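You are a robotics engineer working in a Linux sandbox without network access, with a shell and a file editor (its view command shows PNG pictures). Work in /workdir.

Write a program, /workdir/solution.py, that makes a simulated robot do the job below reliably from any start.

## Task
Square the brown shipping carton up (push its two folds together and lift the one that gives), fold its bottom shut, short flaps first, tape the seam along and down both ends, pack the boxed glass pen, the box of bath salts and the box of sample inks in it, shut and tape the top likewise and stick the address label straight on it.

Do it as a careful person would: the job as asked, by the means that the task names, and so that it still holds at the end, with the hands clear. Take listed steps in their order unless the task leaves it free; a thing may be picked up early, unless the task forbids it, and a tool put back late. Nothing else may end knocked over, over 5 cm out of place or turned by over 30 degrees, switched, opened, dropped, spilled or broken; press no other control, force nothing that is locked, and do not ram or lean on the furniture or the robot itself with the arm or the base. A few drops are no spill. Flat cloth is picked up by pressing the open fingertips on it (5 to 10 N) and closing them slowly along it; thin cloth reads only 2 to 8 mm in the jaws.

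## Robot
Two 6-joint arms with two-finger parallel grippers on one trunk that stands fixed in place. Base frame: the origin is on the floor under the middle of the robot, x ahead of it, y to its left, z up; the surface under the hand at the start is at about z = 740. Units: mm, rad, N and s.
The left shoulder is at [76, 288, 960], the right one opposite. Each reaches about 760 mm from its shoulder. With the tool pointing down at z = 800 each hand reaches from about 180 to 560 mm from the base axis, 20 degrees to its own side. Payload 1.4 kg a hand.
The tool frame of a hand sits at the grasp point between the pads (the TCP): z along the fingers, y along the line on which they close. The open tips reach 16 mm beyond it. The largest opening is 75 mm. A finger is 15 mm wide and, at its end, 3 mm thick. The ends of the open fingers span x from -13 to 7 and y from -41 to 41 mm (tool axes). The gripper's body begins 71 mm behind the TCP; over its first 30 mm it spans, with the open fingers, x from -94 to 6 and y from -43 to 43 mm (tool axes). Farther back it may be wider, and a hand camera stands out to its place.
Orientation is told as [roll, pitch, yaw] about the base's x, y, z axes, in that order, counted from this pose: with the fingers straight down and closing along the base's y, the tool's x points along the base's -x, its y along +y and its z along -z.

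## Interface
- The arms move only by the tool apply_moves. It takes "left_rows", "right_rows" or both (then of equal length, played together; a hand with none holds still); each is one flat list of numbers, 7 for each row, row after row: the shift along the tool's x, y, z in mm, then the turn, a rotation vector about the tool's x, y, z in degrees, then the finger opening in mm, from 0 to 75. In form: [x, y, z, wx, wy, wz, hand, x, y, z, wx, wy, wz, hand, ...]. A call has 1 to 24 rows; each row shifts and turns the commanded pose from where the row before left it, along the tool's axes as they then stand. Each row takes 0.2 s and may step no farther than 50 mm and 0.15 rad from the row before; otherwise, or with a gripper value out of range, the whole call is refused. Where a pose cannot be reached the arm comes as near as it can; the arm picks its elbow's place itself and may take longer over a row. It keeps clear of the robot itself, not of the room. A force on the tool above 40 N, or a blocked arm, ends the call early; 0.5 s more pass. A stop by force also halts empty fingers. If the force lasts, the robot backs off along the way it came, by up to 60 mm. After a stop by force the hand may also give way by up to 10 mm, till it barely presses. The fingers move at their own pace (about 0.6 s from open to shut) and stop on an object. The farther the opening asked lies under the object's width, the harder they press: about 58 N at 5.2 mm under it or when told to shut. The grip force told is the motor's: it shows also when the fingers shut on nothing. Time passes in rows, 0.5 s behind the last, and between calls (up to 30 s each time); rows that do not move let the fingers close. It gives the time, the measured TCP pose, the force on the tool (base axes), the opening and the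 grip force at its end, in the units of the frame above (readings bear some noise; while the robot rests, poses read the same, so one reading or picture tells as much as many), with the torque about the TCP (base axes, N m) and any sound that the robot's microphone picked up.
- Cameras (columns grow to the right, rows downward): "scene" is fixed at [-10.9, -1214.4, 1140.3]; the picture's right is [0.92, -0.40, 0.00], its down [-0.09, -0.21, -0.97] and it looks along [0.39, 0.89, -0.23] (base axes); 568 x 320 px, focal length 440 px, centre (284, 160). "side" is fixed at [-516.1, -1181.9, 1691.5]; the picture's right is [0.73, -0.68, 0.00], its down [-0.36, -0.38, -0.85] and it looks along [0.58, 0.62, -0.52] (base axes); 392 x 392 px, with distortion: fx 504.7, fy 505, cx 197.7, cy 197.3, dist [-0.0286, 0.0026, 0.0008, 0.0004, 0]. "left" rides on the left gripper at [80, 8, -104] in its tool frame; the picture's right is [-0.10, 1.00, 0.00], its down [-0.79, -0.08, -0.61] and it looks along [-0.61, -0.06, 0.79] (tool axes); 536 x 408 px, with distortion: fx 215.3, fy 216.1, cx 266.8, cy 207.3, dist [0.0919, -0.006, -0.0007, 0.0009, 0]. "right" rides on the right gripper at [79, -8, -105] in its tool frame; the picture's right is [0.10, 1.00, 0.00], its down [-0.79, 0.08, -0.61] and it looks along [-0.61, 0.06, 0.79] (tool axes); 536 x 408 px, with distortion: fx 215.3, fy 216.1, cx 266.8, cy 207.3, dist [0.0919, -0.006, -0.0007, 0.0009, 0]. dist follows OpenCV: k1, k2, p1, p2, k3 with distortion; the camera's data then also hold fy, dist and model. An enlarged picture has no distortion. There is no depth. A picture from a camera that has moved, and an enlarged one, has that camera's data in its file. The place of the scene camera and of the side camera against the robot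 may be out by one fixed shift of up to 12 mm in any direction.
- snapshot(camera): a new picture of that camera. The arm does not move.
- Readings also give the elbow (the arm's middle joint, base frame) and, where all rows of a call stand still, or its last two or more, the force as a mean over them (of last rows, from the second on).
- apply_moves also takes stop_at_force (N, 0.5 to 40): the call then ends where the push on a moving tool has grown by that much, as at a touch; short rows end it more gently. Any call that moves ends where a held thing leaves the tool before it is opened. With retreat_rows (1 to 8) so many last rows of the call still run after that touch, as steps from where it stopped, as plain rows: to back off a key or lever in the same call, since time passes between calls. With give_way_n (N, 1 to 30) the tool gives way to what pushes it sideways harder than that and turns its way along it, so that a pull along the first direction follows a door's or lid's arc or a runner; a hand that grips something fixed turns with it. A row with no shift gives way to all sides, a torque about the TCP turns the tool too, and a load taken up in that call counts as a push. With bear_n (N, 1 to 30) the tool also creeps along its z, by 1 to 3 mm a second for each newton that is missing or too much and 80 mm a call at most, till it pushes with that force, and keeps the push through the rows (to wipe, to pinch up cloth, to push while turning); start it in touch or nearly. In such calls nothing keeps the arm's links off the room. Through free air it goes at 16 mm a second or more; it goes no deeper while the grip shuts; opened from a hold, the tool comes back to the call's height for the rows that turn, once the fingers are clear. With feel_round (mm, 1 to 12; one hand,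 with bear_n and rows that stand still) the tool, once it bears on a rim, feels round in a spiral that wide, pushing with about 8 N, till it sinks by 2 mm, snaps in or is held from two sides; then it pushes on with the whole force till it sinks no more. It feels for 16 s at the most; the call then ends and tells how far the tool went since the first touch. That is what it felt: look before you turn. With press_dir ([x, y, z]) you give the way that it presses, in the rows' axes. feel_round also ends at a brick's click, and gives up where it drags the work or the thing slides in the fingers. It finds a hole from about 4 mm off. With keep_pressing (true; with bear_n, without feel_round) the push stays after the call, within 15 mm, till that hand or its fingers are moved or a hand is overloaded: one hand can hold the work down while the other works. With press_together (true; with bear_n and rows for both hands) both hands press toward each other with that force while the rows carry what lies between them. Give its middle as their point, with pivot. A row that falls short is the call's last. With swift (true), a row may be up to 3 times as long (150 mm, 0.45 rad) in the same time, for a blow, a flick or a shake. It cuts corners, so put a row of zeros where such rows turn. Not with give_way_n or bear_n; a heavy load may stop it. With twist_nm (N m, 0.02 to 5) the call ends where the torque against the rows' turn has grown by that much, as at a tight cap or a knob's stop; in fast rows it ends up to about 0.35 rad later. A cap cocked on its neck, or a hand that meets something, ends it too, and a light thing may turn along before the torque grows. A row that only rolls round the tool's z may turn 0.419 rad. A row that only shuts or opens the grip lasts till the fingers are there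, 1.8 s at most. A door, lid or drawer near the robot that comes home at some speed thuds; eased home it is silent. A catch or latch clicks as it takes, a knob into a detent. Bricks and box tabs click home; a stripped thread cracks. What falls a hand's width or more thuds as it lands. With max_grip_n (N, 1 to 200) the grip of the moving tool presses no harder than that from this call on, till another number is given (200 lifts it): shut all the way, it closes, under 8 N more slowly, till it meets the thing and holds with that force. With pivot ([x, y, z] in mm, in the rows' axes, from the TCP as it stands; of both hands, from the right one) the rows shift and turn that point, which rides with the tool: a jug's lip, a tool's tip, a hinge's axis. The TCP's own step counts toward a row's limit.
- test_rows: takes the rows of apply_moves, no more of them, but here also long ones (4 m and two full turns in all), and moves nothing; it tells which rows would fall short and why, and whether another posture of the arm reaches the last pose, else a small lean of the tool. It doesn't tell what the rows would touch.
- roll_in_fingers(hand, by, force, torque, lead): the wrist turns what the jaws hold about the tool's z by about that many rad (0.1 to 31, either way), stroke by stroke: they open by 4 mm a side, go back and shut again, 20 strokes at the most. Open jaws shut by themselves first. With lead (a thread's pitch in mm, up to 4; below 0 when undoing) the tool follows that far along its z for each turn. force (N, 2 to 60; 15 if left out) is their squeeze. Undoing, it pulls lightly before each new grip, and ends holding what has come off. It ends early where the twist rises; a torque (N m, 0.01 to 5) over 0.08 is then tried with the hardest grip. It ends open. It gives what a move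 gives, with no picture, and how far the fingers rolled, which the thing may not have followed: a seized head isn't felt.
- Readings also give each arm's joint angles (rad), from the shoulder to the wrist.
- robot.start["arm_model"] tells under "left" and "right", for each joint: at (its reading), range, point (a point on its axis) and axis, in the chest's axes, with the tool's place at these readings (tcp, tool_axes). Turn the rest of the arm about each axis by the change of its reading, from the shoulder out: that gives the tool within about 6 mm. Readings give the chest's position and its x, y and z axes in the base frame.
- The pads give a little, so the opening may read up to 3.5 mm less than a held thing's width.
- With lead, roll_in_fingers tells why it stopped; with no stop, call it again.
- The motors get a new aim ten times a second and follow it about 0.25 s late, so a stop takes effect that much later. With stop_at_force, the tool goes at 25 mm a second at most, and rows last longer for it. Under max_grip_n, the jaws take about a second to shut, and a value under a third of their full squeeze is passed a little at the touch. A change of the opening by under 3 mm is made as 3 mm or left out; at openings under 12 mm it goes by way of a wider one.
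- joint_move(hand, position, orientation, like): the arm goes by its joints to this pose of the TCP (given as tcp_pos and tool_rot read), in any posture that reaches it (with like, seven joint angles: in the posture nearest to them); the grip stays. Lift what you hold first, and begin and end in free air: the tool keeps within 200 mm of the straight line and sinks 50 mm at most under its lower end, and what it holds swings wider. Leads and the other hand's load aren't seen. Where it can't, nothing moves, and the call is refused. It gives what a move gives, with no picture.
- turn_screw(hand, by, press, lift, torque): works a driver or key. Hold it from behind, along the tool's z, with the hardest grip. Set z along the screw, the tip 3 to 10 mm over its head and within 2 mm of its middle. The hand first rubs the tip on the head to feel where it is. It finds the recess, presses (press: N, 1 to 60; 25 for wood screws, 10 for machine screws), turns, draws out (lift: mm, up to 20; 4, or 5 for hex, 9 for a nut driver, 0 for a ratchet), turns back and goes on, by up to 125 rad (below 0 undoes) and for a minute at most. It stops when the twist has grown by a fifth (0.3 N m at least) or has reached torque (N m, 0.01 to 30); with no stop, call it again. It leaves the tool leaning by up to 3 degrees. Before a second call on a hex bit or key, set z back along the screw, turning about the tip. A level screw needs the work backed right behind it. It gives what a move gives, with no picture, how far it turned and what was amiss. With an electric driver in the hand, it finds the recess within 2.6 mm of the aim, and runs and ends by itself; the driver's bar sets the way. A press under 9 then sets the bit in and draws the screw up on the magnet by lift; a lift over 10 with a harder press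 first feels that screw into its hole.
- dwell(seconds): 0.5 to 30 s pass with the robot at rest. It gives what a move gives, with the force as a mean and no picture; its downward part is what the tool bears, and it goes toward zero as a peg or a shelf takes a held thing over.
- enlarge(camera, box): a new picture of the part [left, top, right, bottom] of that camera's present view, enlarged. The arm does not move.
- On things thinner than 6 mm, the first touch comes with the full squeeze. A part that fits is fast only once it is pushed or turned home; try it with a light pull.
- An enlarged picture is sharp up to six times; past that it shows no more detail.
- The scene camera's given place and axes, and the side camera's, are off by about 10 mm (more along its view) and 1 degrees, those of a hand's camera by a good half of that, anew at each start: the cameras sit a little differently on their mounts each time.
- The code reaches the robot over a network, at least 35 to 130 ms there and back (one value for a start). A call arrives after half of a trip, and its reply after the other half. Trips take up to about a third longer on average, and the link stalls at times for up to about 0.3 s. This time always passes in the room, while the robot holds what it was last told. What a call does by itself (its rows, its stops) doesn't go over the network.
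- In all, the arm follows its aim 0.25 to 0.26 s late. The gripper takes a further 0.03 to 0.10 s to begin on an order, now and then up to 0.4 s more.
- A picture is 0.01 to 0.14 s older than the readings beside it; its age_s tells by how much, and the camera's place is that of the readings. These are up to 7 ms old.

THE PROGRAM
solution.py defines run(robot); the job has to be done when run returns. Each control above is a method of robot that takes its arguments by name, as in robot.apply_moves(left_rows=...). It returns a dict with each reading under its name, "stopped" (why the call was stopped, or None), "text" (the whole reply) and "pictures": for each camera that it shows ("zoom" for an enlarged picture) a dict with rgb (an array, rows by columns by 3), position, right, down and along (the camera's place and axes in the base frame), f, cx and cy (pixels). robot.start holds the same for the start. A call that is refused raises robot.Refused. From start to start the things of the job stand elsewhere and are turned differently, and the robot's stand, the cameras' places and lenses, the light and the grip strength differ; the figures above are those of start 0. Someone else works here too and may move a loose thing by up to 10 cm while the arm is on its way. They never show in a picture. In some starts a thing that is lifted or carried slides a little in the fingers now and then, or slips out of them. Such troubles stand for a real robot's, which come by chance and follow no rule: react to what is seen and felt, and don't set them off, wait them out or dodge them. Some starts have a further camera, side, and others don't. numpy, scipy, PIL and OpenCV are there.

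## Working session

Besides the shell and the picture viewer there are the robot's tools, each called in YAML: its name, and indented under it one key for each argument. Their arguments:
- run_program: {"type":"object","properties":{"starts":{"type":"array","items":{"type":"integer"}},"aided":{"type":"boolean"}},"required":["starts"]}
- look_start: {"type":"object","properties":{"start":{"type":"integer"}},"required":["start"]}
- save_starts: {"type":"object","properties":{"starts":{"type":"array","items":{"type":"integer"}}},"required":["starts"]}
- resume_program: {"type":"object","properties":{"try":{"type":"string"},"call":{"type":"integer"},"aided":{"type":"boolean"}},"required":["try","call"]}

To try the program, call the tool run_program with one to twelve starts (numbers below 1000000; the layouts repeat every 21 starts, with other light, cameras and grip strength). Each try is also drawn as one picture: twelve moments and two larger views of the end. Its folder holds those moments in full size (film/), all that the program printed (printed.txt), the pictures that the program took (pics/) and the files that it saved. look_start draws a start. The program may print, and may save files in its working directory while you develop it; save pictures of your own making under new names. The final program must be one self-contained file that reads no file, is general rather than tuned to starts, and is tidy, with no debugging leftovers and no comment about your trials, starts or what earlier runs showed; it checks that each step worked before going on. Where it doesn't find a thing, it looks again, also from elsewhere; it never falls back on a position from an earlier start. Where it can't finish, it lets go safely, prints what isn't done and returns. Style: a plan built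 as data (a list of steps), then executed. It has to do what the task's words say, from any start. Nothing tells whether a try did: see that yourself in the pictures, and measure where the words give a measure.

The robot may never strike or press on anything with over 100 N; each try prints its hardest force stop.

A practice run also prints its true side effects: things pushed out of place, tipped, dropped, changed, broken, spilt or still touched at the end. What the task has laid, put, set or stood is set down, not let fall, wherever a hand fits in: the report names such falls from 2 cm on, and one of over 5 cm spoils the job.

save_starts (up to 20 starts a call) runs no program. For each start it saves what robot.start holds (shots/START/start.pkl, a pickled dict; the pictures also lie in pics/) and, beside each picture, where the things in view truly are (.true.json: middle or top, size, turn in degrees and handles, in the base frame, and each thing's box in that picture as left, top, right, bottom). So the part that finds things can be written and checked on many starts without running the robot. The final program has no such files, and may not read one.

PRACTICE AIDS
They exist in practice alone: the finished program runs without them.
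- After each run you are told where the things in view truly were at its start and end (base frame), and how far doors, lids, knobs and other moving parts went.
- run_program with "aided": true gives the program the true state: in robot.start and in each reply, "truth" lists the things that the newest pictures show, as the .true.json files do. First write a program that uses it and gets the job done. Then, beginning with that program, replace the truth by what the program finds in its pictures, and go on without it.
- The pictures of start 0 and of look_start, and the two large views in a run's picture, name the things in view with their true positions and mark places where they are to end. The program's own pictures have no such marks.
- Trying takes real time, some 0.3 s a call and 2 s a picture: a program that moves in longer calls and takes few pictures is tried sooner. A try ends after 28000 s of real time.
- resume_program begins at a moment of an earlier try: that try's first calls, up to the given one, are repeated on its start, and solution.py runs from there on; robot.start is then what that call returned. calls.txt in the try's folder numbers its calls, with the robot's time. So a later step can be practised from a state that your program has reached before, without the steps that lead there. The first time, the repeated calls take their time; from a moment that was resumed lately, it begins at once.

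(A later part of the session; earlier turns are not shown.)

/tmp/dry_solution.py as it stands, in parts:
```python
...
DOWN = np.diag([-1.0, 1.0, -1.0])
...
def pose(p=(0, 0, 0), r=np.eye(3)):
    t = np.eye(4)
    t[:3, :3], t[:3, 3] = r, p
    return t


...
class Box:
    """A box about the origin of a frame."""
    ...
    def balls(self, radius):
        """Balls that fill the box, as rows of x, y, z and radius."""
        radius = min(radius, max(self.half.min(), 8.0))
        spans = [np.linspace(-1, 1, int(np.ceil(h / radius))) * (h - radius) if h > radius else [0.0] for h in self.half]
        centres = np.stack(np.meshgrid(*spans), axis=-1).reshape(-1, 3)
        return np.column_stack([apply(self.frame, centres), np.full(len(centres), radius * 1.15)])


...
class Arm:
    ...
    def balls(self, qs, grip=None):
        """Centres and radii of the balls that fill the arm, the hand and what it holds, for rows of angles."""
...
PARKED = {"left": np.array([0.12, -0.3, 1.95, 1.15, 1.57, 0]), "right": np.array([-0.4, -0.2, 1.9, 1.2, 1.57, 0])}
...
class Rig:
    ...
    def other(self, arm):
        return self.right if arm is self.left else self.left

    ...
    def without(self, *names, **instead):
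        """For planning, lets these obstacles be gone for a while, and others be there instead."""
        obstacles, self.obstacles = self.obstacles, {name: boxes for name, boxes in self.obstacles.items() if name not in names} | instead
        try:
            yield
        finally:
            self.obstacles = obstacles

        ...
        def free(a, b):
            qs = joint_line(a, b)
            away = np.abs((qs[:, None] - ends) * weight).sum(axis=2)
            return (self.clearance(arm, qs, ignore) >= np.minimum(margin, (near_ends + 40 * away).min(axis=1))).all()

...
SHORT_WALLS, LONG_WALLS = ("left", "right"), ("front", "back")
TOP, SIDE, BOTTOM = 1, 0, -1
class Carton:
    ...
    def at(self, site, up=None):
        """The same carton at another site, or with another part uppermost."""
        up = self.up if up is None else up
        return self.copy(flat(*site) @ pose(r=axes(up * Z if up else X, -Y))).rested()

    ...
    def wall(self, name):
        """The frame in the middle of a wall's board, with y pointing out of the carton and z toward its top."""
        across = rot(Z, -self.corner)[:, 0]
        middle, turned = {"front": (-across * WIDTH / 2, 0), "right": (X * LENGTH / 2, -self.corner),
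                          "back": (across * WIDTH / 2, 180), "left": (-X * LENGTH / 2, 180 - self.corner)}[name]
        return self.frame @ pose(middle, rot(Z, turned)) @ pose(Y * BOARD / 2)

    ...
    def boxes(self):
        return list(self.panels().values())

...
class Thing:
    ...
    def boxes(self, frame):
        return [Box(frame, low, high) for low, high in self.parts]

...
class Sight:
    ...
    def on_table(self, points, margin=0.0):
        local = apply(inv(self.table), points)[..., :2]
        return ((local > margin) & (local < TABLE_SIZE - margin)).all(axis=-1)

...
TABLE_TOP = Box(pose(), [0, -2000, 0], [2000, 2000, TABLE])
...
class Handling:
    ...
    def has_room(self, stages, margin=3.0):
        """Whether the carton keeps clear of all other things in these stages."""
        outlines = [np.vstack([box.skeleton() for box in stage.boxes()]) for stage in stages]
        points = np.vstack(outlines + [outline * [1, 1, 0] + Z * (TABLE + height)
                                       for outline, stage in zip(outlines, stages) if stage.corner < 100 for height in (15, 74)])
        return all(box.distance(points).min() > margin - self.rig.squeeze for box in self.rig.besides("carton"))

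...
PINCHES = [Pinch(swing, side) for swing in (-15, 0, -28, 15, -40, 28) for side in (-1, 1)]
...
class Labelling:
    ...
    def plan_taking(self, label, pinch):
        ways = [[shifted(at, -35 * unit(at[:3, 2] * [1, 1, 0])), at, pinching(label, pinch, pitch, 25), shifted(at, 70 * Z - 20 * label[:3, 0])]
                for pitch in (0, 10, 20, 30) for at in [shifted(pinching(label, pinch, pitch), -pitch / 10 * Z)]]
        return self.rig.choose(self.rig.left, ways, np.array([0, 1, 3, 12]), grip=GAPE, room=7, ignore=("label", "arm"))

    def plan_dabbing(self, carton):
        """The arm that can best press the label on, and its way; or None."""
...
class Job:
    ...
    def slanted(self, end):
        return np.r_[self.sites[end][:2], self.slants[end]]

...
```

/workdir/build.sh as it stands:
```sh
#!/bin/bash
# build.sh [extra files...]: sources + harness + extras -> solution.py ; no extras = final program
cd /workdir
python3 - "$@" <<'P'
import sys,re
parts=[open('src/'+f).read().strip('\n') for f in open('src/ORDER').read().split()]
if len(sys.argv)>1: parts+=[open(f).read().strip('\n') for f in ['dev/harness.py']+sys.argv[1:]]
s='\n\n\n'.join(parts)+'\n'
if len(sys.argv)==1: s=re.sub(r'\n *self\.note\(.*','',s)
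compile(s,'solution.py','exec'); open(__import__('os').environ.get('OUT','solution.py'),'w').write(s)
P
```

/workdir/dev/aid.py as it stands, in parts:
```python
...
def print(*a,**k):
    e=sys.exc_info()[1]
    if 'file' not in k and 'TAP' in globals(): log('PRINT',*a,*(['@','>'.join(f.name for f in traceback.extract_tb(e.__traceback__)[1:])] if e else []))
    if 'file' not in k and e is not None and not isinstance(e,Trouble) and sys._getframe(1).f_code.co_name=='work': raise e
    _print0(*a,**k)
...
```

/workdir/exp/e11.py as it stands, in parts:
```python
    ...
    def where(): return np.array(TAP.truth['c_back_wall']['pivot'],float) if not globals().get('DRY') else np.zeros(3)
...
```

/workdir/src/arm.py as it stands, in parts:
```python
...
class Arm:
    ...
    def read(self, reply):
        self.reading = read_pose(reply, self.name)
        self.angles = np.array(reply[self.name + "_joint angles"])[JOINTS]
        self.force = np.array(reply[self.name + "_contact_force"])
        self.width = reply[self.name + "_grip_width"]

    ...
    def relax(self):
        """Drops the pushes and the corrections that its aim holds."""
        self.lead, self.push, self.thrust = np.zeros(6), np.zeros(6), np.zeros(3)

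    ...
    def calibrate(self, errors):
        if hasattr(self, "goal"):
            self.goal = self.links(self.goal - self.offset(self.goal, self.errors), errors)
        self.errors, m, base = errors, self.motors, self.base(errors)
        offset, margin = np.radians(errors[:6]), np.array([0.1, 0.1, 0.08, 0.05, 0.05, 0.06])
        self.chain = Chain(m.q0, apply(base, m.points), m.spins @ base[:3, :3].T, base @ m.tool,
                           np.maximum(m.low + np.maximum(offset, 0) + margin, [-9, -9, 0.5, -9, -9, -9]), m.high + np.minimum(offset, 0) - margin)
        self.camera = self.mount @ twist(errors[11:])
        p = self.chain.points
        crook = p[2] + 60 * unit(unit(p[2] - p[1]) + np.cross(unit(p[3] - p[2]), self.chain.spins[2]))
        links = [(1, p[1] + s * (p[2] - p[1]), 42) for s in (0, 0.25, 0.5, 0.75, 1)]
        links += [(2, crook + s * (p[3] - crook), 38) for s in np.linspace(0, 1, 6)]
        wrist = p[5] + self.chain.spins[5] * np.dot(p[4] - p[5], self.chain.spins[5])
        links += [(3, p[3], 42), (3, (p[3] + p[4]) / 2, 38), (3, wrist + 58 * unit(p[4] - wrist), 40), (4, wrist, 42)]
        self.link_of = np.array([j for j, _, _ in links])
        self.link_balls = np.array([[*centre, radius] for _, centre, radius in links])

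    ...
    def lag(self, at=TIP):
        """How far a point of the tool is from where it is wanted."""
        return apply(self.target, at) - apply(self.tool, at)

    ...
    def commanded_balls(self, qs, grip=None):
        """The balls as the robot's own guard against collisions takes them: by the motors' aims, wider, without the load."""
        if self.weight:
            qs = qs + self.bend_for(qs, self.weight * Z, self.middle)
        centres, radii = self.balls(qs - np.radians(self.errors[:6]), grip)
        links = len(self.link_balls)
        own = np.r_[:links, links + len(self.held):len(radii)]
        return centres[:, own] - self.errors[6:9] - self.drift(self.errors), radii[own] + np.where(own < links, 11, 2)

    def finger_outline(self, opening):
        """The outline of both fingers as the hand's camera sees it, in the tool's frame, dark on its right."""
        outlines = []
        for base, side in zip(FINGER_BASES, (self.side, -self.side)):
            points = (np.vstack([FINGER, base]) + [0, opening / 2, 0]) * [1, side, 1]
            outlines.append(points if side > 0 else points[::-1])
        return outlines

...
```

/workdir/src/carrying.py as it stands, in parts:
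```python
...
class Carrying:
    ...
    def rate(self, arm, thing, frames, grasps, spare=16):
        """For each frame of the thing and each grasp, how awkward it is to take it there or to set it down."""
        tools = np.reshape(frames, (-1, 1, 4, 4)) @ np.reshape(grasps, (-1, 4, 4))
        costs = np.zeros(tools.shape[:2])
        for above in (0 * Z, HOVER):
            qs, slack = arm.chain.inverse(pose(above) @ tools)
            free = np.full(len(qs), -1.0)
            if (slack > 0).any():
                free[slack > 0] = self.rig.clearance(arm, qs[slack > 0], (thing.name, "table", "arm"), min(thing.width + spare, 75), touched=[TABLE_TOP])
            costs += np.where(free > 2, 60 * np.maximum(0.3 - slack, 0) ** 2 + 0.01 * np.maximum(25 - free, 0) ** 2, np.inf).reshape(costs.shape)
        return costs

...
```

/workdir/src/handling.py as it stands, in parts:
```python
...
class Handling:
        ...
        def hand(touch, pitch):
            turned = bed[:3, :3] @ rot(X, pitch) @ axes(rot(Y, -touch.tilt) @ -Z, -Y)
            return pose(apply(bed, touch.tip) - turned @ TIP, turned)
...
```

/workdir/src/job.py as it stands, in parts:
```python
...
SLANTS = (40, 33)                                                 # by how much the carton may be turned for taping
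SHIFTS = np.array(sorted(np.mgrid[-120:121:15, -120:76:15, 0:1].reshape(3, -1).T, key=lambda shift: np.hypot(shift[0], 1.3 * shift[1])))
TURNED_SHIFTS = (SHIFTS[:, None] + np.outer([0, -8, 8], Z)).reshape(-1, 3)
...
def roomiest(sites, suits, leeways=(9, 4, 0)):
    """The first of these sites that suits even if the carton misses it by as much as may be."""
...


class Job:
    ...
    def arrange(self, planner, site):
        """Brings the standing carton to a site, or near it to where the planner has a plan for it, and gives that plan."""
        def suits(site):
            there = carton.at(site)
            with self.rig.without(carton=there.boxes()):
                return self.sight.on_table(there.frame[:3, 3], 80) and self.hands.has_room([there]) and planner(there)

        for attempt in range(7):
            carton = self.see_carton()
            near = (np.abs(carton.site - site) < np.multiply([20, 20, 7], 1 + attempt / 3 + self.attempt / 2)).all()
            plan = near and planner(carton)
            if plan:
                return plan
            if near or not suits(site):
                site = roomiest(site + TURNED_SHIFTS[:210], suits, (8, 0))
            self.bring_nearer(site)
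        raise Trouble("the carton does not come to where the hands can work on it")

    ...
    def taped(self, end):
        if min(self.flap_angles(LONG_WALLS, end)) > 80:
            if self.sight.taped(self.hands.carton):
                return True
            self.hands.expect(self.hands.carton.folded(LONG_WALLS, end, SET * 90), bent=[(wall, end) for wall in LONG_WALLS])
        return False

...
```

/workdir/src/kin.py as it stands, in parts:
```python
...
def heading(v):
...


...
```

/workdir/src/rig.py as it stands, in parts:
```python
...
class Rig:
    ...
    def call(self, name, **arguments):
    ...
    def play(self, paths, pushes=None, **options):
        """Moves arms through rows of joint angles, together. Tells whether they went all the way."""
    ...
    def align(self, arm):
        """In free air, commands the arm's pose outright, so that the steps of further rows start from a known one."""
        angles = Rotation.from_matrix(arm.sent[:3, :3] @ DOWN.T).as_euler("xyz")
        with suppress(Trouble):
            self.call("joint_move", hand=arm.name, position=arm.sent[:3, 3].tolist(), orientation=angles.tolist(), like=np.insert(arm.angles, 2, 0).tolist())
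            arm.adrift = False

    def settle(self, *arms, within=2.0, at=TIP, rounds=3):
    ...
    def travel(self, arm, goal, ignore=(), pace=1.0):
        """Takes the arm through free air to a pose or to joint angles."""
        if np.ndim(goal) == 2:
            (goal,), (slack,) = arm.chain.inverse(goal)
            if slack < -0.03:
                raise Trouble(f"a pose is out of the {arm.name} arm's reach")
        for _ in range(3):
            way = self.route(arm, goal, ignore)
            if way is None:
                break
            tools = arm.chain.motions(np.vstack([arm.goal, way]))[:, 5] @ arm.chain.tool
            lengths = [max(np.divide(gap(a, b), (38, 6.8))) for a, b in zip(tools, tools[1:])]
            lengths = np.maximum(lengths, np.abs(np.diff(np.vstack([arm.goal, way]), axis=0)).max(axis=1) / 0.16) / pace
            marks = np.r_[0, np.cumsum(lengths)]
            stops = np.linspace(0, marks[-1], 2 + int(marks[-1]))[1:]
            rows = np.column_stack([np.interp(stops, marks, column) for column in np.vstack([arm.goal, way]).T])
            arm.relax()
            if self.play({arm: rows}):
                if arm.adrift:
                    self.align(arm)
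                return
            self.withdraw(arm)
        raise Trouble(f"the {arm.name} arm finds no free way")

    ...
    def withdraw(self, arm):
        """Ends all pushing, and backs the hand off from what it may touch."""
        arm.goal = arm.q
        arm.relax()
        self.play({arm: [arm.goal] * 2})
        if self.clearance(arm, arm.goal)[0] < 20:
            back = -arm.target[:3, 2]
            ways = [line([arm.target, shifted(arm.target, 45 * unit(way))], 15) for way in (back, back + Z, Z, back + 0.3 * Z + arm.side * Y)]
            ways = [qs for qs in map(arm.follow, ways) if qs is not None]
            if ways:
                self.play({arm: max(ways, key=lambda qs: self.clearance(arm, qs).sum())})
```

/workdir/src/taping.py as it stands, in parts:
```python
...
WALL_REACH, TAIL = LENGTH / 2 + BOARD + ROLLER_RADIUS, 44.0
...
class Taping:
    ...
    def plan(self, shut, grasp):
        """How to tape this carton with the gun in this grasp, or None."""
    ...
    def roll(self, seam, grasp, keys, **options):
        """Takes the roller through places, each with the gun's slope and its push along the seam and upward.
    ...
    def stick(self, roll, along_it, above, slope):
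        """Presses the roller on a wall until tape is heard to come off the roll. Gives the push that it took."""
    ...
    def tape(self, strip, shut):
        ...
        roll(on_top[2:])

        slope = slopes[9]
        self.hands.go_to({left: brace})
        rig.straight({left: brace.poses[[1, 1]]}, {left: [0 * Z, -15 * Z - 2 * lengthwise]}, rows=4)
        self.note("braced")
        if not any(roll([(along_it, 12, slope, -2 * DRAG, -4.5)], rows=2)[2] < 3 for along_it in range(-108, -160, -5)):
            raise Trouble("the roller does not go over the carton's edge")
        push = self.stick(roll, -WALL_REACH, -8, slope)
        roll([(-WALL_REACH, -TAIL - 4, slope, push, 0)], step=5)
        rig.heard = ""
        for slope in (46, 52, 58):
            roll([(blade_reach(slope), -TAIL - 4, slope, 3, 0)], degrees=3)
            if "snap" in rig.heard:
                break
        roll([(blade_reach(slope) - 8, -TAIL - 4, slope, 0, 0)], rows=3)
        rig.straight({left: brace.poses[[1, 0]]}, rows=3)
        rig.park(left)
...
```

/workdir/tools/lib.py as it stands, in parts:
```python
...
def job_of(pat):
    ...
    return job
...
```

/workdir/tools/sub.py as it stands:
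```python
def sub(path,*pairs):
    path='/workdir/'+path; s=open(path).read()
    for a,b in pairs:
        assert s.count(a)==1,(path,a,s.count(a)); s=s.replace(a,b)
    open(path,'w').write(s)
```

```bash
cd /workdir
python3 - <<'E'
exec(open('/workdir/tools/sub.py').read())
sub('src/rig.py',
('''        """In free air, commands the arm's pose outright, so that the steps of further rows start from a known one."""
        angles = Rotation.from_matrix(arm.sent[:3, :3] @ DOWN.T).as_euler("xyz")
        with suppress(Trouble):
            self.call("joint_move", hand=arm.name, position=arm.sent[:3, 3].tolist(), orientation=angles.tolist(), like=np.insert(arm.angles, 2, 0).tolist())
            arm.adrift = False
''','''        """Commands the arm's pose outright, so that the steps of further rows start from a known one."""
        aim = arm.aim(arm.goal)
        angles = Rotation.from_matrix(aim[:3, :3] @ DOWN.T).as_euler("xyz")
        with suppress(Trouble):
            self.call("joint_move", hand=arm.name, position=aim[:3, 3].tolist(), orientation=angles.tolist(), like=np.insert(arm.angles, 2, 0).tolist())
            arm.sent, arm.adrift = aim, False
'''),
('''                if arm.adrift:
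                    self.align(arm)
''','''                if arm.adrift or np.linalg.norm(arm.lag()) > 15:
                    self.align(arm)
'''),
('''        arm.goal = arm.q
        arm.relax()
        self.play({arm: [arm.goal] * 2})
''','''        arm.goal, arm.adrift = np.clip(arm.q, arm.chain.low, arm.chain.high), True
        arm.relax()
        self.align(arm)
        self.play({arm: [arm.goal] * 2})
'''))
sub('src/taping.py',
('''        push = self.stick(roll, -WALL_REACH, -8, slope)
''','''        above = next((above for above in (-8, -14, -20) if roll([(-WALL_REACH, above, slope, 1, 0)], rows=2)[2] < -6), -26)
        push = self.stick(roll, -WALL_REACH, above, slope)
'''))
sub('src/job.py',
("SET * 90), bent=[(wall, end) for wall in LONG_WALLS])","SET * 90))"))
sub('src/arm.py',
("        links += [(2, crook + s * (p[3] - crook), 38) for s in np.linspace(0, 1, 6)]\n",
 "        links += [(2, crook + s * (p[3] - crook), radius) for s, radius in zip(np.linspace(0, 1, 6), (70, 70, 56, 38, 38, 38))]\n"),
("radii[own] + np.where(own < links, 11, 2)","np.where(own < links, np.minimum(radii[own], 42) + 11, radii[own] + 2)"))
E
cat tools/dr.sh; sed -n '/def expect/,/def go_to/p' src/handling.py; cat src/label.py; cat src/packing.py
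```

```text
#!/bin/bash
# dr.sh N... : dry runs of the current sources, P at a time, short report
cd /workdir
OUT=/tmp/dry_solution.py ./build.sh dev/aid.py
printf "%s\n" "$@" | xargs -P ${P:-2} -I{} sh -c 'timeout 900 python3 tools/dry.py {} why > /tmp/dry_{}.txt 2>&1'
for n in "$@"; do echo "[$n] $(grep -o "sites .*" /tmp/dry/$n/log.txt | tr -d ' ')"; uniq /tmp/dry_$n.txt | tail -${T:-5} | cut -c1-170; done
    def expect(self, carton, *alternatives, bent=()):
        """Notes what the carton should be like after the next action, what else it may be like, and which flaps are bent."""
        self.guesses, self.bent = [carton, self.carton, *alternatives], bent

    def has_room(self, stages, margin=3.0):
        """Whether the carton keeps clear of all other things in these stages."""
        outlines = [np.vstack([box.skeleton() for box in stage.boxes()]) for stage in stages]
        points = np.vstack(outlines + [outline * [1, 1, 0] + Z * (TABLE + height)
                                       for outline, stage in zip(outlines, stages) if stage.corner < 100 for height in (15, 74)])
        return all(box.distance(points).min() > margin - self.rig.squeeze for box in self.rig.besides("carton"))

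    def go_to(self, ways, grips=None):
# ----------------------------------------------------------------------------------------------------------------------
# The label
# ----------------------------------------------------------------------------------------------------------------------

LABEL_LENGTH, PINCHED, GAPE = 114.0, 14.0, 28.0
LABEL_SPOT = pose([-8, -18, 0])                                   # in the frame of the seam
Pinch = namedtuple("Pinch", "swing side")
PINCHES = [Pinch(swing, side) for swing in (-15, 0, -28, 15, -40, 28) for side in (-1, 1)]
Sticking = namedtuple("Sticking", "take lay pin")


def pinching(label, pinch, pitch, raised=0.0):
    """The tool's pose with the label's near end between the fingertips, raised about its far end by so many degrees."""
    tip = LABEL_LENGTH / 2 * X - (LABEL_LENGTH - PINCHED) * rot(Y, raised)[:, 0]
    return label @ pose(tip, rot(Y, pitch) @ rot(Z, pinch.swing) @ axes(X, pinch.side * Y)) @ pose(-TIP)


class Labelling:
    """The left hand takes the label and lays it on the carton, the right one pins it, and one of them dabs it down."""

    def __init__(self, rig, hands):
        self.rig, self.hands = rig, hands

    def plan_taking(self, label, pinch):
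        ways = [[shifted(at, -35 * unit(at[:3, 2] * [1, 1, 0])), at, pinching(label, pinch, pitch, 25), shifted(at, 70 * Z - 20 * label[:3, 0])]
                for pitch in (0, 10, 20, 30) for at in [shifted(pinching(label, pinch, pitch), -pitch / 10 * Z)]]
        return self.rig.choose(self.rig.left, ways, np.array([0, 1, 3, 12]), grip=GAPE, room=7, ignore=("label", "arm"))

    def plan_dabbing(self, carton):
        """The arm that can best press the label on, and its way; or None."""
        turns, links, leans = paired_turns([0, 180], np.arange(-56, 57, 8))
        places = [(50, 20), *((x, 0) for x in np.linspace(50, -50, 6))]
        faces = np.array([seam_of(carton) @ LABEL_SPOT @ pose([x, 0, above], axes(-Y, X)) for x, above in places])
        ways = [(arm, self.rig.plan(arm, faces[:, None] @ touching(0 * Y, Y, turns), ((np.abs(leans) - 30) / 25) ** 2, links,
                                    grip=56, ignore=("carton", "arm"), touched=[carton.boxes()] * len(places))) for arm in self.rig.arms]
        return min((choice for choice in ways if choice[1]), key=lambda choice: choice[1].cost, default=None)

    def plan(self, carton, label):
        """The ways of both hands for sticking this label on the carton, or None."""
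        rig, walls, spot, best = self.rig, carton.boxes(), seam_of(carton) @ LABEL_SPOT, None
        points = apply(spot, [[44, 0, 25], [44, 0, 0], [5, 0, 0], [5, 0, 25]])
        for pinch in PINCHES if self.plan_dabbing(carton) else ():
            take = self.plan_taking(label, pinch)
            ways = [[shifted(pinching(spot, pinch, pitch, 50), 25 * Z)] + [pinching(spot, pinch, pitch, raised) for raised in (45, 30, 17, 6)]
                    + [pinching(spot, pinch, pitch, 6) @ pose(-40 * Z)] for pitch in (28, 34, 40)]
            lay = take and rig.choose(rig.left, ways, np.array([0, 1, 4]), grip=8, ignore=("carton", "arm"), touched=[walls] * 6, room=2)
            with rig.left.supposing(grip=8):
                pin = lay and rig.plan(rig.right, **fingertip_layers(points, np.tile(Z, (4, 1)), 55), grip=0, thrust=-5 * Z,
                                       ignore=("carton",), touched=[walls] * 4, others=lay.qs[[4] * 4])
            cost = pin and take.cost + lay.cost + pin.cost + abs(pinch.swing) / 8
            if pin and (best is None or cost < best[0]):
                best = cost, Sticking(take, lay, pin)

    def take(self, way):
        rig, left = self.rig, self.rig.left
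        self.hands.go_to({left: way}, {left: GAPE})
        rig.straight({left: way.poses[1]}, step=8)
        if not rig.settle(left, within=1.2):
            rig.straight({left: way.poses[0]})
            raise Trouble("something keeps the fingers from the label")
        rig.fingers({left: 0})
        rig.straight({left: way.poses[2:]}, step=8)
        self.note("label taken")

    def press(self, arm, at, force):
        """Comes down on a place from just above it, and presses."""
        self.rig.straight({arm: [shifted(at, 10 * Z), at, at]}, {arm: np.outer([0, 0, -force], Z)}, rows=2)

    def lift(self, arm):
        self.rig.straight({arm: [arm.target, shifted(arm.target, 10 * Z)]}, rows=2)

    def lay(self, lay, pin):
        rig, (left, right) = self.rig, self.rig.arms
        with left.supposing(held=np.array([[0, 0, z, 42] for z in (45, 80)])):
            self.hands.go_to({left: lay})
        rig.straight({left: lay.poses[1]}, step=8)
        rig.settle(left, within=1.2)
        rig.straight({left: lay.poses[2:5]}, step=6)
        self.note("laid")
        self.hands.go_to({right: pin})
        self.press(right, pin.poses[1], 5)
        self.lift(right)
        self.press(right, pin.poses[2], 5)
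        self.note("pinned")
        rig.fingers({left: 8})
        rig.straight({left: lay.poses[5]}, step=4)
        self.lift(right)
        rig.straight({right: pin.poses[3]})
        rig.park(right)

    def dab(self, arm, way):
        """Presses the label on with the fingertips, place by place."""
        self.rig.park(self.rig.other(arm))
        for opening in (16, 56):
            self.hands.go_to({arm: way}, {arm: opening})
            for place in way.poses[1:]:
                self.press(arm, place, 7)
                self.lift(arm)
            self.note("dabbed")
# ----------------------------------------------------------------------------------------------------------------------
# Packing
# ----------------------------------------------------------------------------------------------------------------------

Seat = namedtuple("Seat", "across above turned leans off_centre depth")
SEATS = {"pen": Seat(48, 0, 0, [20, 23], -4, 7), "bath salts": Seat(-15, 0, 0, [2, 4, 6], -4, 9), "inks": Seat(-15, 40, 90, [0, 4], 13, 6)}
Descent = namedtuple("Descent", "way end")


def floor_of(carton):
    """The frame on the upright carton's floor, with x along it to the robot's right."""
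    return seam_of(carton) @ pose(-Z * (HEIGHT - BOARD))


def packing_grasps(thing):
    return [box_grasp(thing, flipped, 0, 0, *SEATS[thing.name][-2:]) for flipped in (False, True)]


class Packing:
    """The right hand lowers the goods into the carton."""

    def __init__(self, rig, carrying):
        self.rig, self.carrying = rig, carrying

    def plan(self, carton, thing, grasp, give=8):
        """How the hand takes a thing down between the open flaps to its seat, or None. The flaps may give by so many mm.

        A leaning box is set on its near edge, and settles when it is let go."""
        arm, seat, floor, best = self.rig.right, SEATS[thing.name], floor_of(carton), None
        walls = [box for name, box in carton.panels().items() if name[-1] != BOTTOM]
        places, leans = np.mgrid[-45:46:7.5, -10:36:5].reshape(2, -1)
        heights = np.linspace(235, seat.above + 110, 5)
        for flip, lean in product((0, 180), seat.leans):
            end = pose([0, seat.across, seat.above + thing.size[2] / 2], rot(Z, seat.turned + flip))
            leaning = turn([0, seat.across - thing.span(end, Y) / 2, seat.above], X, lean) @ end @ grasp
            layers = [poses_of(np.column_stack([np.full(len(places), leaning[0, 3]), places, np.full(len(places), height)]),
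                               spun(X, np.radians(leans - lean)) @ leaning[:3, :3]) for height in heights]
            layers += [np.tile(shifted(leaning, above * (Z - Y * np.tan(np.radians(lean)))), (len(places), 1, 1)) for above in (44, 0)]
            with arm.supposing(**load_of(thing, grasp), link_balls=arm.link_balls + [0, 0, 0, 11]):
                way = self.rig.plan(arm, floor @ np.array(layers), lean / 12, touched=[walls] * len(layers), grip=thing.width + 6, room=-give,
                                    ignore=("carton", "table", "arm", *SEATS))
            if way and (best is None or way.cost < best.way.cost):
                best = Descent(way, floor @ end)
        return best

    def lower(self, carton, thing):
        rig, arm, no_way = self.rig, self.rig.right, f"the hand finds no way into the carton with the {thing.name}"
        rig.travel(arm, first([self.plan(carton, thing, thing.grasp, 14)], no_way).way.qs[0])
        self.carrying.regard(arm)
        way, end = first([self.plan(carton, thing, thing.grasp, 14)], no_way)
        rig.travel(arm, way.qs[0])
        rig.settle(arm)
        rig.straight({arm: [*way.poses[1:-1], blend(way.poses[-2], way.poses[-1], 0.8)]}, step=12, degrees=3)
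        self.note("lowered")
        if not rig.settle(arm):
            rig.straight({arm: way.poses[-2::-1]}, step=15, degrees=4)
            raise Trouble(f"something is in the way of the {thing.name}")
        rig.straight({arm: way.poses[-1]}, {arm: -(thing.weight + 0.5) * Z}, rows=3, at=arm.middle)
        self.carrying.let_go(arm, 10)
        thing.frame = end
        rig.straight({arm: way.poses[-2::-1]}, step=15, degrees=4)
```

```bash
cd /workdir && cat tools/lib.py | head -60; cat > /tmp/t1.py <<'E'
exec(open('/workdir/tools/lib.py').read())
job=job_of('085_start19/ck_*_s14.pkl')
np.set_printoptions(precision=0,suppress=True,linewidth=200)
for a in job.rig.arms:
    c,r=a.balls(PARKED[a.name],75)
    print(a.name); print(np.c_[c[0],r][:15]); print((c[0,15:]-r[15:,None]).min(0),(c[0,15:]+r[15:,None]).max(0))
E
OUT=/tmp/dry_solution.py ./build.sh dev/aid.py; ls runs/085_start19/ck*; python3 /tmp/t1.py
```

```text
import pickle,sys,glob,json,os
for _f in open('/workdir/src/ORDER').read().split(): exec(compile(open('/workdir/src/'+_f).read(),_f,'exec'))
exec(open('/workdir/dev/harness.py').read())
class FakeRobot:
    class Refused(Exception): pass
    def __init__(s,n): s.start=pickle.load(open(f'/workdir/shots/{n}/start.pkl','rb'))
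def truth_of(n):
    return {SHORT(t['name']):t for f in glob.glob(f'/workdir/shots/{n}/pics/*.true.json') for t in json.load(open(f))['things']}
def carton_of(t):
    if 'c' in t: return flat(*t['c']['centre'][:2],t['c']['yaw'])
    w=t.get('c_back_wall') or t['c_right_wall']; yaw=heading(-np.array(w['axis']))-90
    T=flat(*w['pivot'][:2],yaw); return T@pose([-265 if 'c_back_wall' in t else -115,0,0])
_J=Job; exec(open('/workdir/exp/common.py').read()); Job=_J
def job_of(pat):
    job=load(sorted(glob.glob('/workdir/runs/'+pat))[-1])['job']; job.note=None; job.rig.squeeze=job.rig.wariness=0.0
    for a in job.rig.arms: a.calibrate(a.errors); vars(a).setdefault('thickness',0.)
    return job
def joints_of(run):
    out={}
    with open(f'/workdir/runs/{run}/joints.pkl','rb') as h:
        while True:
            try: r=pickle.load(h)
            except EOFError: return out
            out.setdefault(r[1],{})[r[0]]=dict(zip('tag goal q way lead push weight rows angles sent'.split(),r[2:]))
def state_at(J,name,n): return J[name][max(k for k in J[name] if k<=n)]
runs/085_start19/ck_0051_s3.pkl
runs/085_start19/ck_0051_s4.pkl
runs/085_start19/ck_0092_s5.pkl
runs/085_start19/ck_0139_s6.pkl
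runs/085_start19/ck_0156_s7.pkl
runs/085_start19/ck_0175_s8.pkl
runs/085_start19/ck_0190_s9.pkl
runs/085_start19/ck_0204_s10.pkl
runs/085_start19/ck_0298_s11.pkl
runs/085_start19/ck_0381_s12.pkl
runs/085_start19/ck_0553_s13.pkl
runs/085_start19/ck_0624_s14.pkl
runs/085_start19/ck_0707_s15.pkl
runs/085_start19/ck_0754_s16.pkl
left
[[  79.  297.  960.   42.]
 [  59.  299. 1023.   42.]
 [  40.  302. 1086.   42.]
 [  20.  304. 1149.   42.]
 [   1.  306. 1212.   42.]
 [  -3.  306. 1272.   70.]
 [  47.  300. 1268.   70.]
 [  98.  294. 1264.   56.]
 [ 148.  288. 1260.   38.]
 [ 198.  282. 1257.   38.]
 [ 248.  276. 1253.   38.]
 [ 248.  276. 1253.   42.]
 [ 279.  272. 1225.   38.]
 [ 327.  267. 1203.   40.]
 [ 273.  273. 1183.   42.]]
[150. 204. 995.] [ 361.  335. 1175.]
right
[[  79. -307.  960.   42.]
 [  67. -302. 1024.   42.]
 [  54. -296. 1089.   42.]
 [  42. -291. 1154.   42.]
 [  30. -285. 1218.   42.]
 [  22. -282. 1278.   70.]
 [  70. -302. 1272.   70.]
 [ 118. -322. 1266.   56.]
 [ 165. -342. 1260.   38.]
 [ 213. -362. 1253.   38.]
 [ 261. -383. 1247.   38.]
 [ 261. -383. 1247.   42.]
 [ 286. -394. 1216.   38.]
 [ 329. -412. 1190.   40.]
 [ 277. -390. 1176.   42.]]
[ 153. -472.  987.] [ 366. -325. 1167.]
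```

```bash
cd /workdir && python3 - <<'E'
exec(open('/workdir/tools/sub.py').read())
sub('src/arm.py',
('''    def finger_outline(self, opening):''','''    def hand_box(self, q, margin):
        """An upright box around the wrist and the open hand at these angles."""
        (centres,), radii = self.balls(q, 75)
        centres, reach = centres[11:], radii[11:, None] + margin
        return Box(pose(), (centres - reach).min(axis=0), (centres + reach).max(axis=0))

    def finger_outline(self, opening):'''))
sub('src/carrying.py',
('''        costs = np.zeros(tools.shape[:2])
''','''        costs, other = np.zeros(tools.shape[:2]), self.rig.other(arm)
        scene = dict(ignore=(thing.name, "table", "arm"), grip=min(thing.width + spare, 75), touched=[TABLE_TOP, other.hand_box(PARKED[other.name], 12)])
'''),
('''qs[slack > 0], (thing.name, "table", "arm"), min(thing.width + spare, 75), touched=[TABLE_TOP])''','''qs[slack > 0], **scene)'''))
E
cat tools/dry.py; cat exp/common.py; grep -n "" runs/085_start17/log.txt | sed -n '/STEP 20/,$p' | cut -c1-220 | head -30
```

```text
"""dry run of solution.py (dev build) on an ideal robot with stubbed sight: python3 tools/dry.py START [why]"""
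import sys,pickle,os,glob,time,json
os.environ['OMP_NUM_THREADS']=os.environ['OPENBLAS_NUM_THREADS']='1'
import numpy as np
N=int(sys.argv[1]); os.makedirs(f'/tmp/dry/{N}',exist_ok=True); os.chdir(f'/tmp/dry/{N}'); open('log.txt','w')
exec(compile(open('/tmp/dry_solution.py').read(),'solution.py','exec'))
RESUME=max(f for f in glob.glob('/workdir/runs/*/ck_*_s3.pkl') if int(f.split('_start')[1].split('/')[0])%21==N)[14:]; STOP_AFTER=int(os.environ.get('STOP',99))
SWEPT=[]
class Dry:
    class Refused(Exception): pass
    def __init__(s,n): s.start=pickle.load(open(f'/workdir/shots/0/start.pkl','rb')); s.start.pop('truth',None); s.t=0
    def reply(s):
        r=dict(stopped=None,text='heard: rip, snap',time=s.t)
        for a in JOB.rig.arms:
            m=a.goal-a.offset(a.goal,a.errors); m=m-SAG*a.torques(m); T=a.motors.forward(m); j=np.zeros(7); j[JOINTS]=m
            r.update({a.name+'_tcp_pos':T[:3,3],a.name+'_tool_rot':Rotation.from_matrix(T[:3,:3]@DOWN.T).as_euler('xyz'),a.name+'_joint angles':j,a.name+'_contact_force':np.zeros(3),a.name+'_torque':np.zeros(3),a.name+'_grip_width':a.grip or (TAKING[0].width if TAKING else JOB.carrying.loads[a].width if a in JOB.carrying.loads else 0)})
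            c,rad=a.balls(a.goal); low=c[0,:,2]-rad<TABLE+70; SWEPT.append((getattr(JOB,'next',0),a.name,c[0][low],rad[low]))
        return r
    def apply_moves(s,**k): s.t+=.5+.2*len(k.get('left_rows') or k.get('right_rows'))/7; return s.reply()
    def joint_move(s,**k): return s.reply()
    def dwell(s,seconds): s.t+=seconds; return s.reply()
    def snapshot(s,camera): return dict(stopped=None,text='',pictures={camera:s.start['pictures'][camera]})
TAKING=[]
@wrap_method(Carrying,'take')
def _(real,self,arm,thing,grasp):
    TAKING[:]=[thing]; log('  take',arm.name,thing.name,thing.frame[:2,3],round(heading(thing.frame[:,0])),'tool z',(thing.frame@grasp)[:3,2].round(2).tolist())
    try: real(self,arm,thing,grasp)
    finally: TAKING.clear()
@wrap_method(Carrying,'drag')
def _(real,self,arm,thing,*a): p=thing.frame[:2,3]; real(self,arm,thing,*a); log('  drag',thing.name,p,thing.frame[:2,3])
@wrap_method(Carrying,'set_down')
def _(real,self,arm,frame): log('  put',frame[:2,3],round(heading(frame[:,0]))); real(self,arm,frame)
@wrap_method(Rig,'watch')
def _(real,self,arm,points,*a):
    p=real(self,arm,points,*a); s=p.shows(points).mean()
    if s<.95: log('  poor view',arm.name,round(s,2),a)
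    return p
_rig_of=begin
def begin(robot,name):
    job=_rig_of(robot,name)
    for a in job.rig.arms: a.calibrate(a.errors)
    return job
@wrap_method(Taping,'roll')
def _(real,self,*a,**k): r=real(self,*a,**k); return r-[0,0,15*(r[0]<-125)]
RNG=np.random.default_rng(N)
def _measure(self,guesses,flaps=()):
    for arm in self.rig.arms: self.rig.watch(arm,guesses[0].corners(),(290,400),(40,75))
    c=guesses[0]; c=c.copy(corner=90) if c.flaps['front',BOTTOM]>80 else c; c=c.at(c.site+RNG.normal(0,[4,4,1.5])); log('  seen',brief(c)); return c
Sight.measure=_measure; Sight.relook=lambda s,a,t:True; Sight.grasp_of=lambda s,a,t:None; Sight.inside=lambda *a:True
_taped=Sight.taped; Sight.taped=lambda s,c:(_taped(s,c),True)[1]
found_near=lambda th,ps,f,r:f
record=lambda *a,**k:None
if len(sys.argv)>2: WHY[0]=True
DRY=True; t0=time.time(); d=Dry(N); run(d); print(N,'dry: robot s',round(d.t),'cpu s',round(time.time()-t0)); pickle.dump((SWEPT,JOB.sites),open('swept.pkl','wb'))
class Job: pass
def truth_obstacles(rig, board_x):
    t=TAP.truth
    for k in ('pen','bath_salts','sample_inks','red_tape_gun','label_feeder'):
        if k in t:
            s=np.array(t[k]['size']); rig.obstacles[k]=[Box(pose(t[k]['centre'],rot(Z,t[k]['yaw'])),-s/2,s/2)]
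    rig.obstacles['board']=[Box(pose([board_x,-200,TABLE],rot(Y,20)),[0,-300,0],[200,300,320])]
def park(rig,arm):
    rig.travel(arm,np.array([-0.5,-0.2,1.9,1.2,1.57,0]))
def calibrate(job,views=7):
    rig=job.rig; cal=job.cal=Calibration(rig)
    for a in rig.arms[::-1]:
        p=Picture(rig.robot.start['pictures'][a.name]); print('mount',a.find_mount(p)); cal.add(rig.placed(a,p))
    for a in rig.arms[::-1]:
        park(rig,rig.other(a))
        for k in range(views):
            rig.travel(a,cal.next_view(a)); ok=cal.add(rig.look(a)); print(a.name,ok,round(cal.misfit,2),cal.places)
        print(a.errors)
def tframe(job,k):
    t=TAP.truth[k]; return job.G@pose(t['centre'],rot(Z,t['yaw']))
def t_obstacles(job):
    for k in ('pen','bath_salts','sample_inks','red_tape_gun','label_feeder'):
        if k in TAP.truth:
            s=np.array(TAP.truth[k]['size']); job.rig.obstacles[k]=[Box(tframe(job,k),-s/2,s/2)]
    if 'address_label' in TAP.truth:
        F=tframe(job,'address_label'); job.rig.obstacles['label_feeder']=[Box(F,[-60,-35,-75],[60,85,2]),Box(F,[-40,-60,-6],[40,57,4])]
486:981 1630s STEP 20 stick the label on
487:981 1630s PRINT stick the label on: there is no room to work in @ stick_label>arrange>roomiest>first
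488:984 1645s PRINT stick the label on: there is no room to work in @ stick_label>arrange>roomiest>first
489:987 1660s PRINT stick the label on: there is no room to work in @ stick_label>arrange>roomiest>first
490:990 1676s PRINT stick the label on: there is no room to work in @ stick_label>arrange>roomiest>first
491:993 1692s PRINT stick the label on: there is no room to work in @ stick_label>arrange>roomiest>first
492:996 1708s   end False cpu60
493:996 1708s PRINT stopped after step 20 @ run>work
```

```bash
cd /workdir && (P=1 T=3 tools/dr.sh 15 19 2 17 5 7 > /tmp/dr1.txt 2>&1 &) ; cat > /tmp/t1.py <<'E'
exec(open('/workdir/tools/lib.py').read())
job=job_of('085_start17/ck_*_s20.pkl')
np.set_printoptions(precision=1,suppress=True,linewidth=200)
c=job.hands.carton; print(c.site,job.slanted(TOP),job.label.frame[:3,3],heading(job.label.frame[:,0]))
for k,v in job.rig.obstacles.items(): print(k,[(b.frame[:3,3].round(),round(heading(b.frame[:,0])),b.low,b.high) if hasattr(b,'low') else vars(b) for b in v][:3])
L=job.labelling
print('dab',L.plan_dabbing(c) is not None)
for p in PINCHES:
    with job.rig.without('carton'): free=L.plan_taking(job.label.frame,p)
    t=L.plan_taking(job.label.frame,p)
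    print(p,free and round(free.cost,1),t and round(t.cost,1))
E
sed -n 1,12p src/kin.py | head -0; grep -n "class Box" -A12 src/kin.py; python3 /tmp/t1.py
```

```text
154:class Box:
155-    """A box about the origin of a frame."""
156-
157-    def __init__(self, frame, low, high):
158-        low, high = np.array(low, float), np.array(high, float)
159-        self.frame, self.half = frame @ pose((low + high) / 2), (high - low) / 2
160-
161-    def distance(self, points):
162-        d = np.abs((points - self.frame[:3, 3]) @ self.frame[:3, :3]) - self.half
163-        return np.sqrt((np.maximum(d, 0) ** 2).sum(axis=-1)) + np.minimum(d.max(axis=-1), 0)
164-
165-    def corners(self):
166-        return apply(self.frame, SIGNS * self.half)
[ 431.3 -167.7   40.9] [ 435 -165   40] [586.9 -63.6 812. ] 23.541532626333943
room [{'frame': array([[   0.9,    0. ,    0.5,  810.6],
       [  -0. ,    1. ,   -0. , -340.5],
       [  -0.5,    0. ,    0.9,  860. ],
       [   0. ,    0. ,    0. ,    1. ]]), 'half': array([ 23., 218., 165.])}, {'frame': array([[   1. ,    0. ,    0. ,  922.5],
       [  -0. ,    1. ,    0. , -342.8],
       [   0. ,    0. ,    1. ,  840. ],
       [   0. ,    0. ,    0. ,    1. ]]), 'half': array([105., 218., 100.])}, {'frame': array([[   1.,    0.,    0.,  394.],
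       [   0.,    1.,    0.,  595.],
       [   0.,    0.,    1., 1040.],
       [   0.,    0.,    0.,    1.]]), 'half': array([ 750.,  165., 1000.])}]
label [{'frame': array([[  0.9,  -0.4,   0. , 609.8],
       [  0.4,   0.9,   0. , -53.6],
       [  0. ,   0. ,   1. , 774.5],
       [  0. ,   0. ,   0. ,   1. ]]), 'half': array([60. , 60. , 37.5])}, {'frame': array([[  0.9,  -0.4,   0. , 560.3],
       [  0.4,   0.9,   0. , -75.1],
       [  0. ,   0. ,   1. , 811. ],
       [  0. ,   0. ,   0. ,   1. ]]), 'half': array([29., 39.,  2.])}]
carton [{'frame': array([[   0.7,    0.8,    0. ,  489. ],
       [  -0.8,    0.7,    0. , -117.1],
       [   0. ,    0. ,    1. ,  797.3],
       [   0. ,    0. ,    0. ,    1. ]]), 'half': array([115. ,   1.8,  55.5])}, {'frame': array([[   0.7,    0. ,   -0.8,  460.3],
       [  -0.8,    0. ,   -0.7, -142. ],
       [   0. ,    1. ,    0. ,  852.8],
       [   0. ,    0. ,    0. ,    1. ]]), 'half': array([112. ,   1.8,  38. ])}, {'frame': array([[  -0.7,    0. ,   -0.8,  460.3],
       [   0.8,    0. ,   -0.7, -142. ],
       [   0. ,   -1. ,   -0. ,  741.8],
       [   0. ,    0. ,    0. ,    1. ]]), 'half': array([112. ,   1.8,  38. ])}]
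tape gun [{'frame': array([[   0.9,   -0.4,    0. ,  291.9],
       [   0.4,    0.9,    0. , -690. ],
       [   0. ,    0. ,    1. ,  768.6],
       [   0. ,    0. ,    0. ,    1. ]]), 'half': array([69., 12., 16.])}, {'frame': array([[   0.9,   -0.4,    0. ,  394.3],
       [   0.4,    0.9,    0. , -617.4],
       [   0. ,    0. ,    1. ,  768.6],
       [   0. ,    0. ,    0. ,    1. ]]), 'half': array([51., 50., 29.])}, {'frame': array([[   0.9,   -0.4,    0. ,  488.3],
       [   0.4,    0.9,    0. , -627.2],
       [   0. ,    0. ,    1. ,  768.6],
       [   0. ,    0. ,    0. ,    1. ]]), 'half': array([31., 21., 29.])}]
dab True
Pinch(swing=-15, side=-1) 3.5 None
Pinch(swing=-15, side=1) 0.5 None
Pinch(swing=0, side=-1) 8.9 None
Pinch(swing=0, side=1) None None
Pinch(swing=-28, side=-1) 6.8 None
Pinch(swing=-28, side=1) 0.7 None
Pinch(swing=15, side=-1) None None
Pinch(swing=15, side=1) None None
Pinch(swing=-40, side=-1) 5.3 None
Pinch(swing=-40, side=1) 1.5 None
Pinch(swing=28, side=-1) None None
Pinch(swing=28, side=1) None None
```

```bash
cd /workdir && sed -n '/def choose_sites/,/def crowding_goods/p' src/job.py; cat > /tmp/t1.py <<'E'
exec(open('/workdir/tools/lib.py').read())
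import time
job=job_of('085_start17/ck_*_s20.pkl')
np.set_printoptions(precision=1,suppress=True,linewidth=200)
c=job.hands.carton
L=job.labelling
for yaw in (40,20,0,55):
  print('yaw',yaw,'cols y -290..-110')
  for x in range(330,480,25):
    row=''
    for y in range(-290,-100,25):
        t=c.at([x,y,yaw])
        with job.rig.without(carton=t.boxes()):
            if not(job.sight.on_table(t.frame[:3,3],80) and job.hands.has_room([t])): row+=' r'; continue
            if not L.plan_dabbing(t): row+=' d'; continue
            if not any(L.plan_taking(job.label.frame,p) for p in PINCHES): row+=' t'; continue
            row+=' #' if L.plan(t,job.label.frame) else ' l'
    print(x,row)
E
python3 /tmp/t1.py
```

```text
    def choose_sites(self):
        """Chooses where the carton shall lie and stand, as if the gun and the goods were out of the way."""
        tube, sites, stands = Carton(np.eye(4)), self.sites, self.stands
        tray = tube.folded(WALLS, BOTTOM, 90)
        with self.rig.without(self.gun.name, *self.goods):
            for up, carton in ((TOP, tray), (BOTTOM, tube)):
                choices = ((site, slant, leeway) for leeway in (12, 0) for site in IDEAL_SITES[up] + SHIFTS for slant in SLANTS)
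                sites[up], self.slants[up], _ = first((c for c in choices if self.suits_closing(carton.at(c[0], up), *c[1:])), NO_ROOM)
            choices = (site for spots in (14, 2) for site in sites[TOP] + SHIFTS[:90] if self.suits_packing(tray.at(site, TOP), spots))
            self.landings = {BOTTOM: sites[BOTTOM], TOP: first(choices, NO_ROOM)}
            stands[TOP] = roomiest(self.landings[TOP] + TURNED_SHIFTS, lambda site: self.suits_turning(tray.at(site, SIDE)))
            stands[BOTTOM] = roomiest(sites[BOTTOM] + TURNED_SHIFTS, lambda site: self.plan_tumble(tray.at(site, BOTTOM), TOP, 1))
            sites[SIDE] = roomiest(IDEAL_SITES[SIDE] + TURNED_SHIFTS[:300], lambda site: self.suits_lying(tube.at(site, SIDE)), (16, 9, 4, 0))

    def sites_chosen(self):
        return SIDE in self.sites

    def crowding(self, thing, frames):
        """For frames of a thing, by how many mm it reaches into the space that the hands need round the carton."""
        frames, balls, (xs, ys, _) = np.reshape(frames, (-1, 4, 4)), thing.balls(), np.transpose([*self.sites.values(), *self.stands.values(), *self.landings.values()])
        space = Box(pose(), [-500, ys.min() - 330, 0], [xs.max() + 180, ys.max() + 300, 2000])
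        centres = balls[:, :3] @ frames[:, :3, :3].transpose(0, 2, 1) + frames[:, None, :3, 3]
        return np.maximum((balls[:, 3] - space.distance(centres)).max(axis=1), 0)

    def crowding_goods(self):
yaw 40 cols y -290..-110
330  # # # # t t t t
355  # # # t t t t t
380  # # t t t t t t
405  # t t t t t t t
430  # t t t t t t t
455  l t t t t t t r
yaw 20 cols y -290..-110
330  # # # t t t t t
355  # t t t t t t t
380  # t t t t t t t
405  # t t t t t t t
430  l t t t t t t t
455  l l t t t t t r
yaw 0 cols y -290..-110
330  l l t t t t t t
355  l t t t t t t t
380  l t t t t t t t
405  l t t t t t t t
430  l t t t t t t t
455  l t t t r r r r
yaw 55 cols y -290..-110
330  # # # # t t t t
355  # # # # t t t t
380  # # # t t t t t
405  # # t t t t t r
430  # # t t t t t r
455  # t t t t t r r
```

```bash
cd /workdir && python3 - <<'E'
exec(open('/workdir/tools/sub.py').read())
sub('src/job.py',
("np.mgrid[-120:121:15, -120:76:15, 0:1]","np.mgrid[-120:121:15, -165:76:15, 0:1]"),
("roomiest(site + TURNED_SHIFTS[:210], suits, (8, 0))","roomiest(site + TURNED_SHIFTS, suits, (8, 0))"))
E
cat /tmp/dr1.txt; sed -n '/def plan_push/,/def plan_folding/p' src/handling.py
```

```text
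    def plan_push(self, carton, goal):
        """How two fingertips push the standing carton toward another site, or None.

        They slide on its walls. So they either shove it crosswise by a long wall, or move it lengthwise and turn it by its short walls;
        where these are out of reach, they guide or turn it between its long walls."""
        def between_long_walls(lever):
            leftward = np.sign(seam_of(carton)[1, 1]) * Y
            return {arm: (arm.side * ((WIDTH / 2 + BOARD) * leftward + lever * np.cross(Z, leftward)), arm.side * leftward) for arm in arms}

        turning, arms = goal.site[2] - carton.site[2], self.rig.arms
        midway = seam_of(carton.at((carton.site + goal.site) / 2))
        lengthwise, crosswise, _ = (goal.site - carton.site) * [1, 1, 0] @ midway[:3, :3]
        normal, lever = -np.sign(crosswise) * Y, np.clip(140 * turning / (abs(lengthwise) + 1), -45, 45)
        shove = (abs(crosswise) / 6, crosswise * midway[:3, 1] + np.clip(turning, -abs(crosswise) / 2, abs(crosswise) / 2) * Z,
                 {arm: ((WIDTH / 2 + BOARD) * normal - 70 * arm.side * X, normal) for arm in arms})
        twirl = (max(abs(lengthwise) / 6, abs(turning) / 3), lengthwise * midway[:3, 0] + turning * Z,
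                 {arm: (-arm.side * ((LENGTH / 2 + BOARD) * X + lever * Y), -arm.side * X) for arm in arms})
        guide = (abs(crosswise) / 7, crosswise * midway[:3, 1], between_long_walls(0))
        swing = (min(abs(turning) / 15, 1), np.clip(turning, -30, 30) * Z, between_long_walls(60 * np.sign(turning)))
        for need, move, touches in sorted([shove, twirl, guide, swing], key=lambda choice: -choice[0]):
            stages = [carton] + [carton.copy(frame) for frame in line([carton.frame, carton.at(carton.site + move).frame], 30, 12)]
            tracks = {arm: [(apply(seam, point - 42 * Z), seam[:3, :3] @ normal) for seam in map(seam_of, stages)] for arm, (point, normal) in touches.items()}
            ways = need >= 1 and self.has_room(stages[1:]) and self.plan_touches(
                tracks, stages, dict.fromkeys(arms, 70), [(20, 0), (16, 0), (30, 130)], weight=2, turns=COARSE_TURNS, steady=False)
            if ways:
                return Press(ways, stages, tracks, dict.fromkeys(arms, np.zeros((len(stages), 3))))
        return None

    def push(self, plan):
        self.expect(plan.stages[-1])
        place, _ = self.work_along(plan, 2, 4)
        self.note("pushed")
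        self.rig.obstacles["carton"] = self.carton.boxes() + plan.stages[-1].boxes()
        if place < len(plan.stages) - 1:
            self.pull_up(plan.ways)
        else:
            self.rig.straight({arm: way.poses[-2:] for arm, way in plan.ways.items()})

    def plan_folding(self, carton, walls):
```

```bash
sleep 420; cat /tmp/dr1.txt; ls -la /tmp/dry_*.txt | tail -30
```

```text
-rw-r--r-- 1 agent agent  36 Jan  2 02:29 /tmp/dry_0.txt
-rw-r--r-- 1 agent agent  35 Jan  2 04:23 /tmp/dry_1.txt
-rw-r--r-- 1 agent agent  50 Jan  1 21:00 /tmp/dry_10.txt
-rw-r--r-- 1 agent agent  37 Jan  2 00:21 /tmp/dry_11.txt
-rw-r--r-- 1 agent agent 100 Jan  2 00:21 /tmp/dry_12.txt
-rw-r--r-- 1 agent agent 103 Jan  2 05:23 /tmp/dry_14.txt
-rw-r--r-- 1 agent agent 103 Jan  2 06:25 /tmp/dry_15.txt
-rw-r--r-- 1 agent agent   0 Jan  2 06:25 /tmp/dry_19.txt
-rw-r--r-- 1 agent agent 300 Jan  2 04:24 /tmp/dry_2.txt
-rw-r--r-- 1 agent agent  35 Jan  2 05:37 /tmp/dry_3.txt
-rw-r--r-- 1 agent agent 154 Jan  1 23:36 /tmp/dry_4.txt
-rw-r--r-- 1 agent agent  35 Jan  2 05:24 /tmp/dry_5.txt
-rw-r--r-- 1 agent agent  50 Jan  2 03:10 /tmp/dry_6.txt
-rw-r--r-- 1 agent agent  35 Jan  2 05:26 /tmp/dry_7.txt
-rw-r--r-- 1 agent agent  99 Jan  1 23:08 /tmp/dry_8.txt
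-rw-r--r-- 1 agent agent  36 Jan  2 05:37 /tmp/dry_9.txt
```

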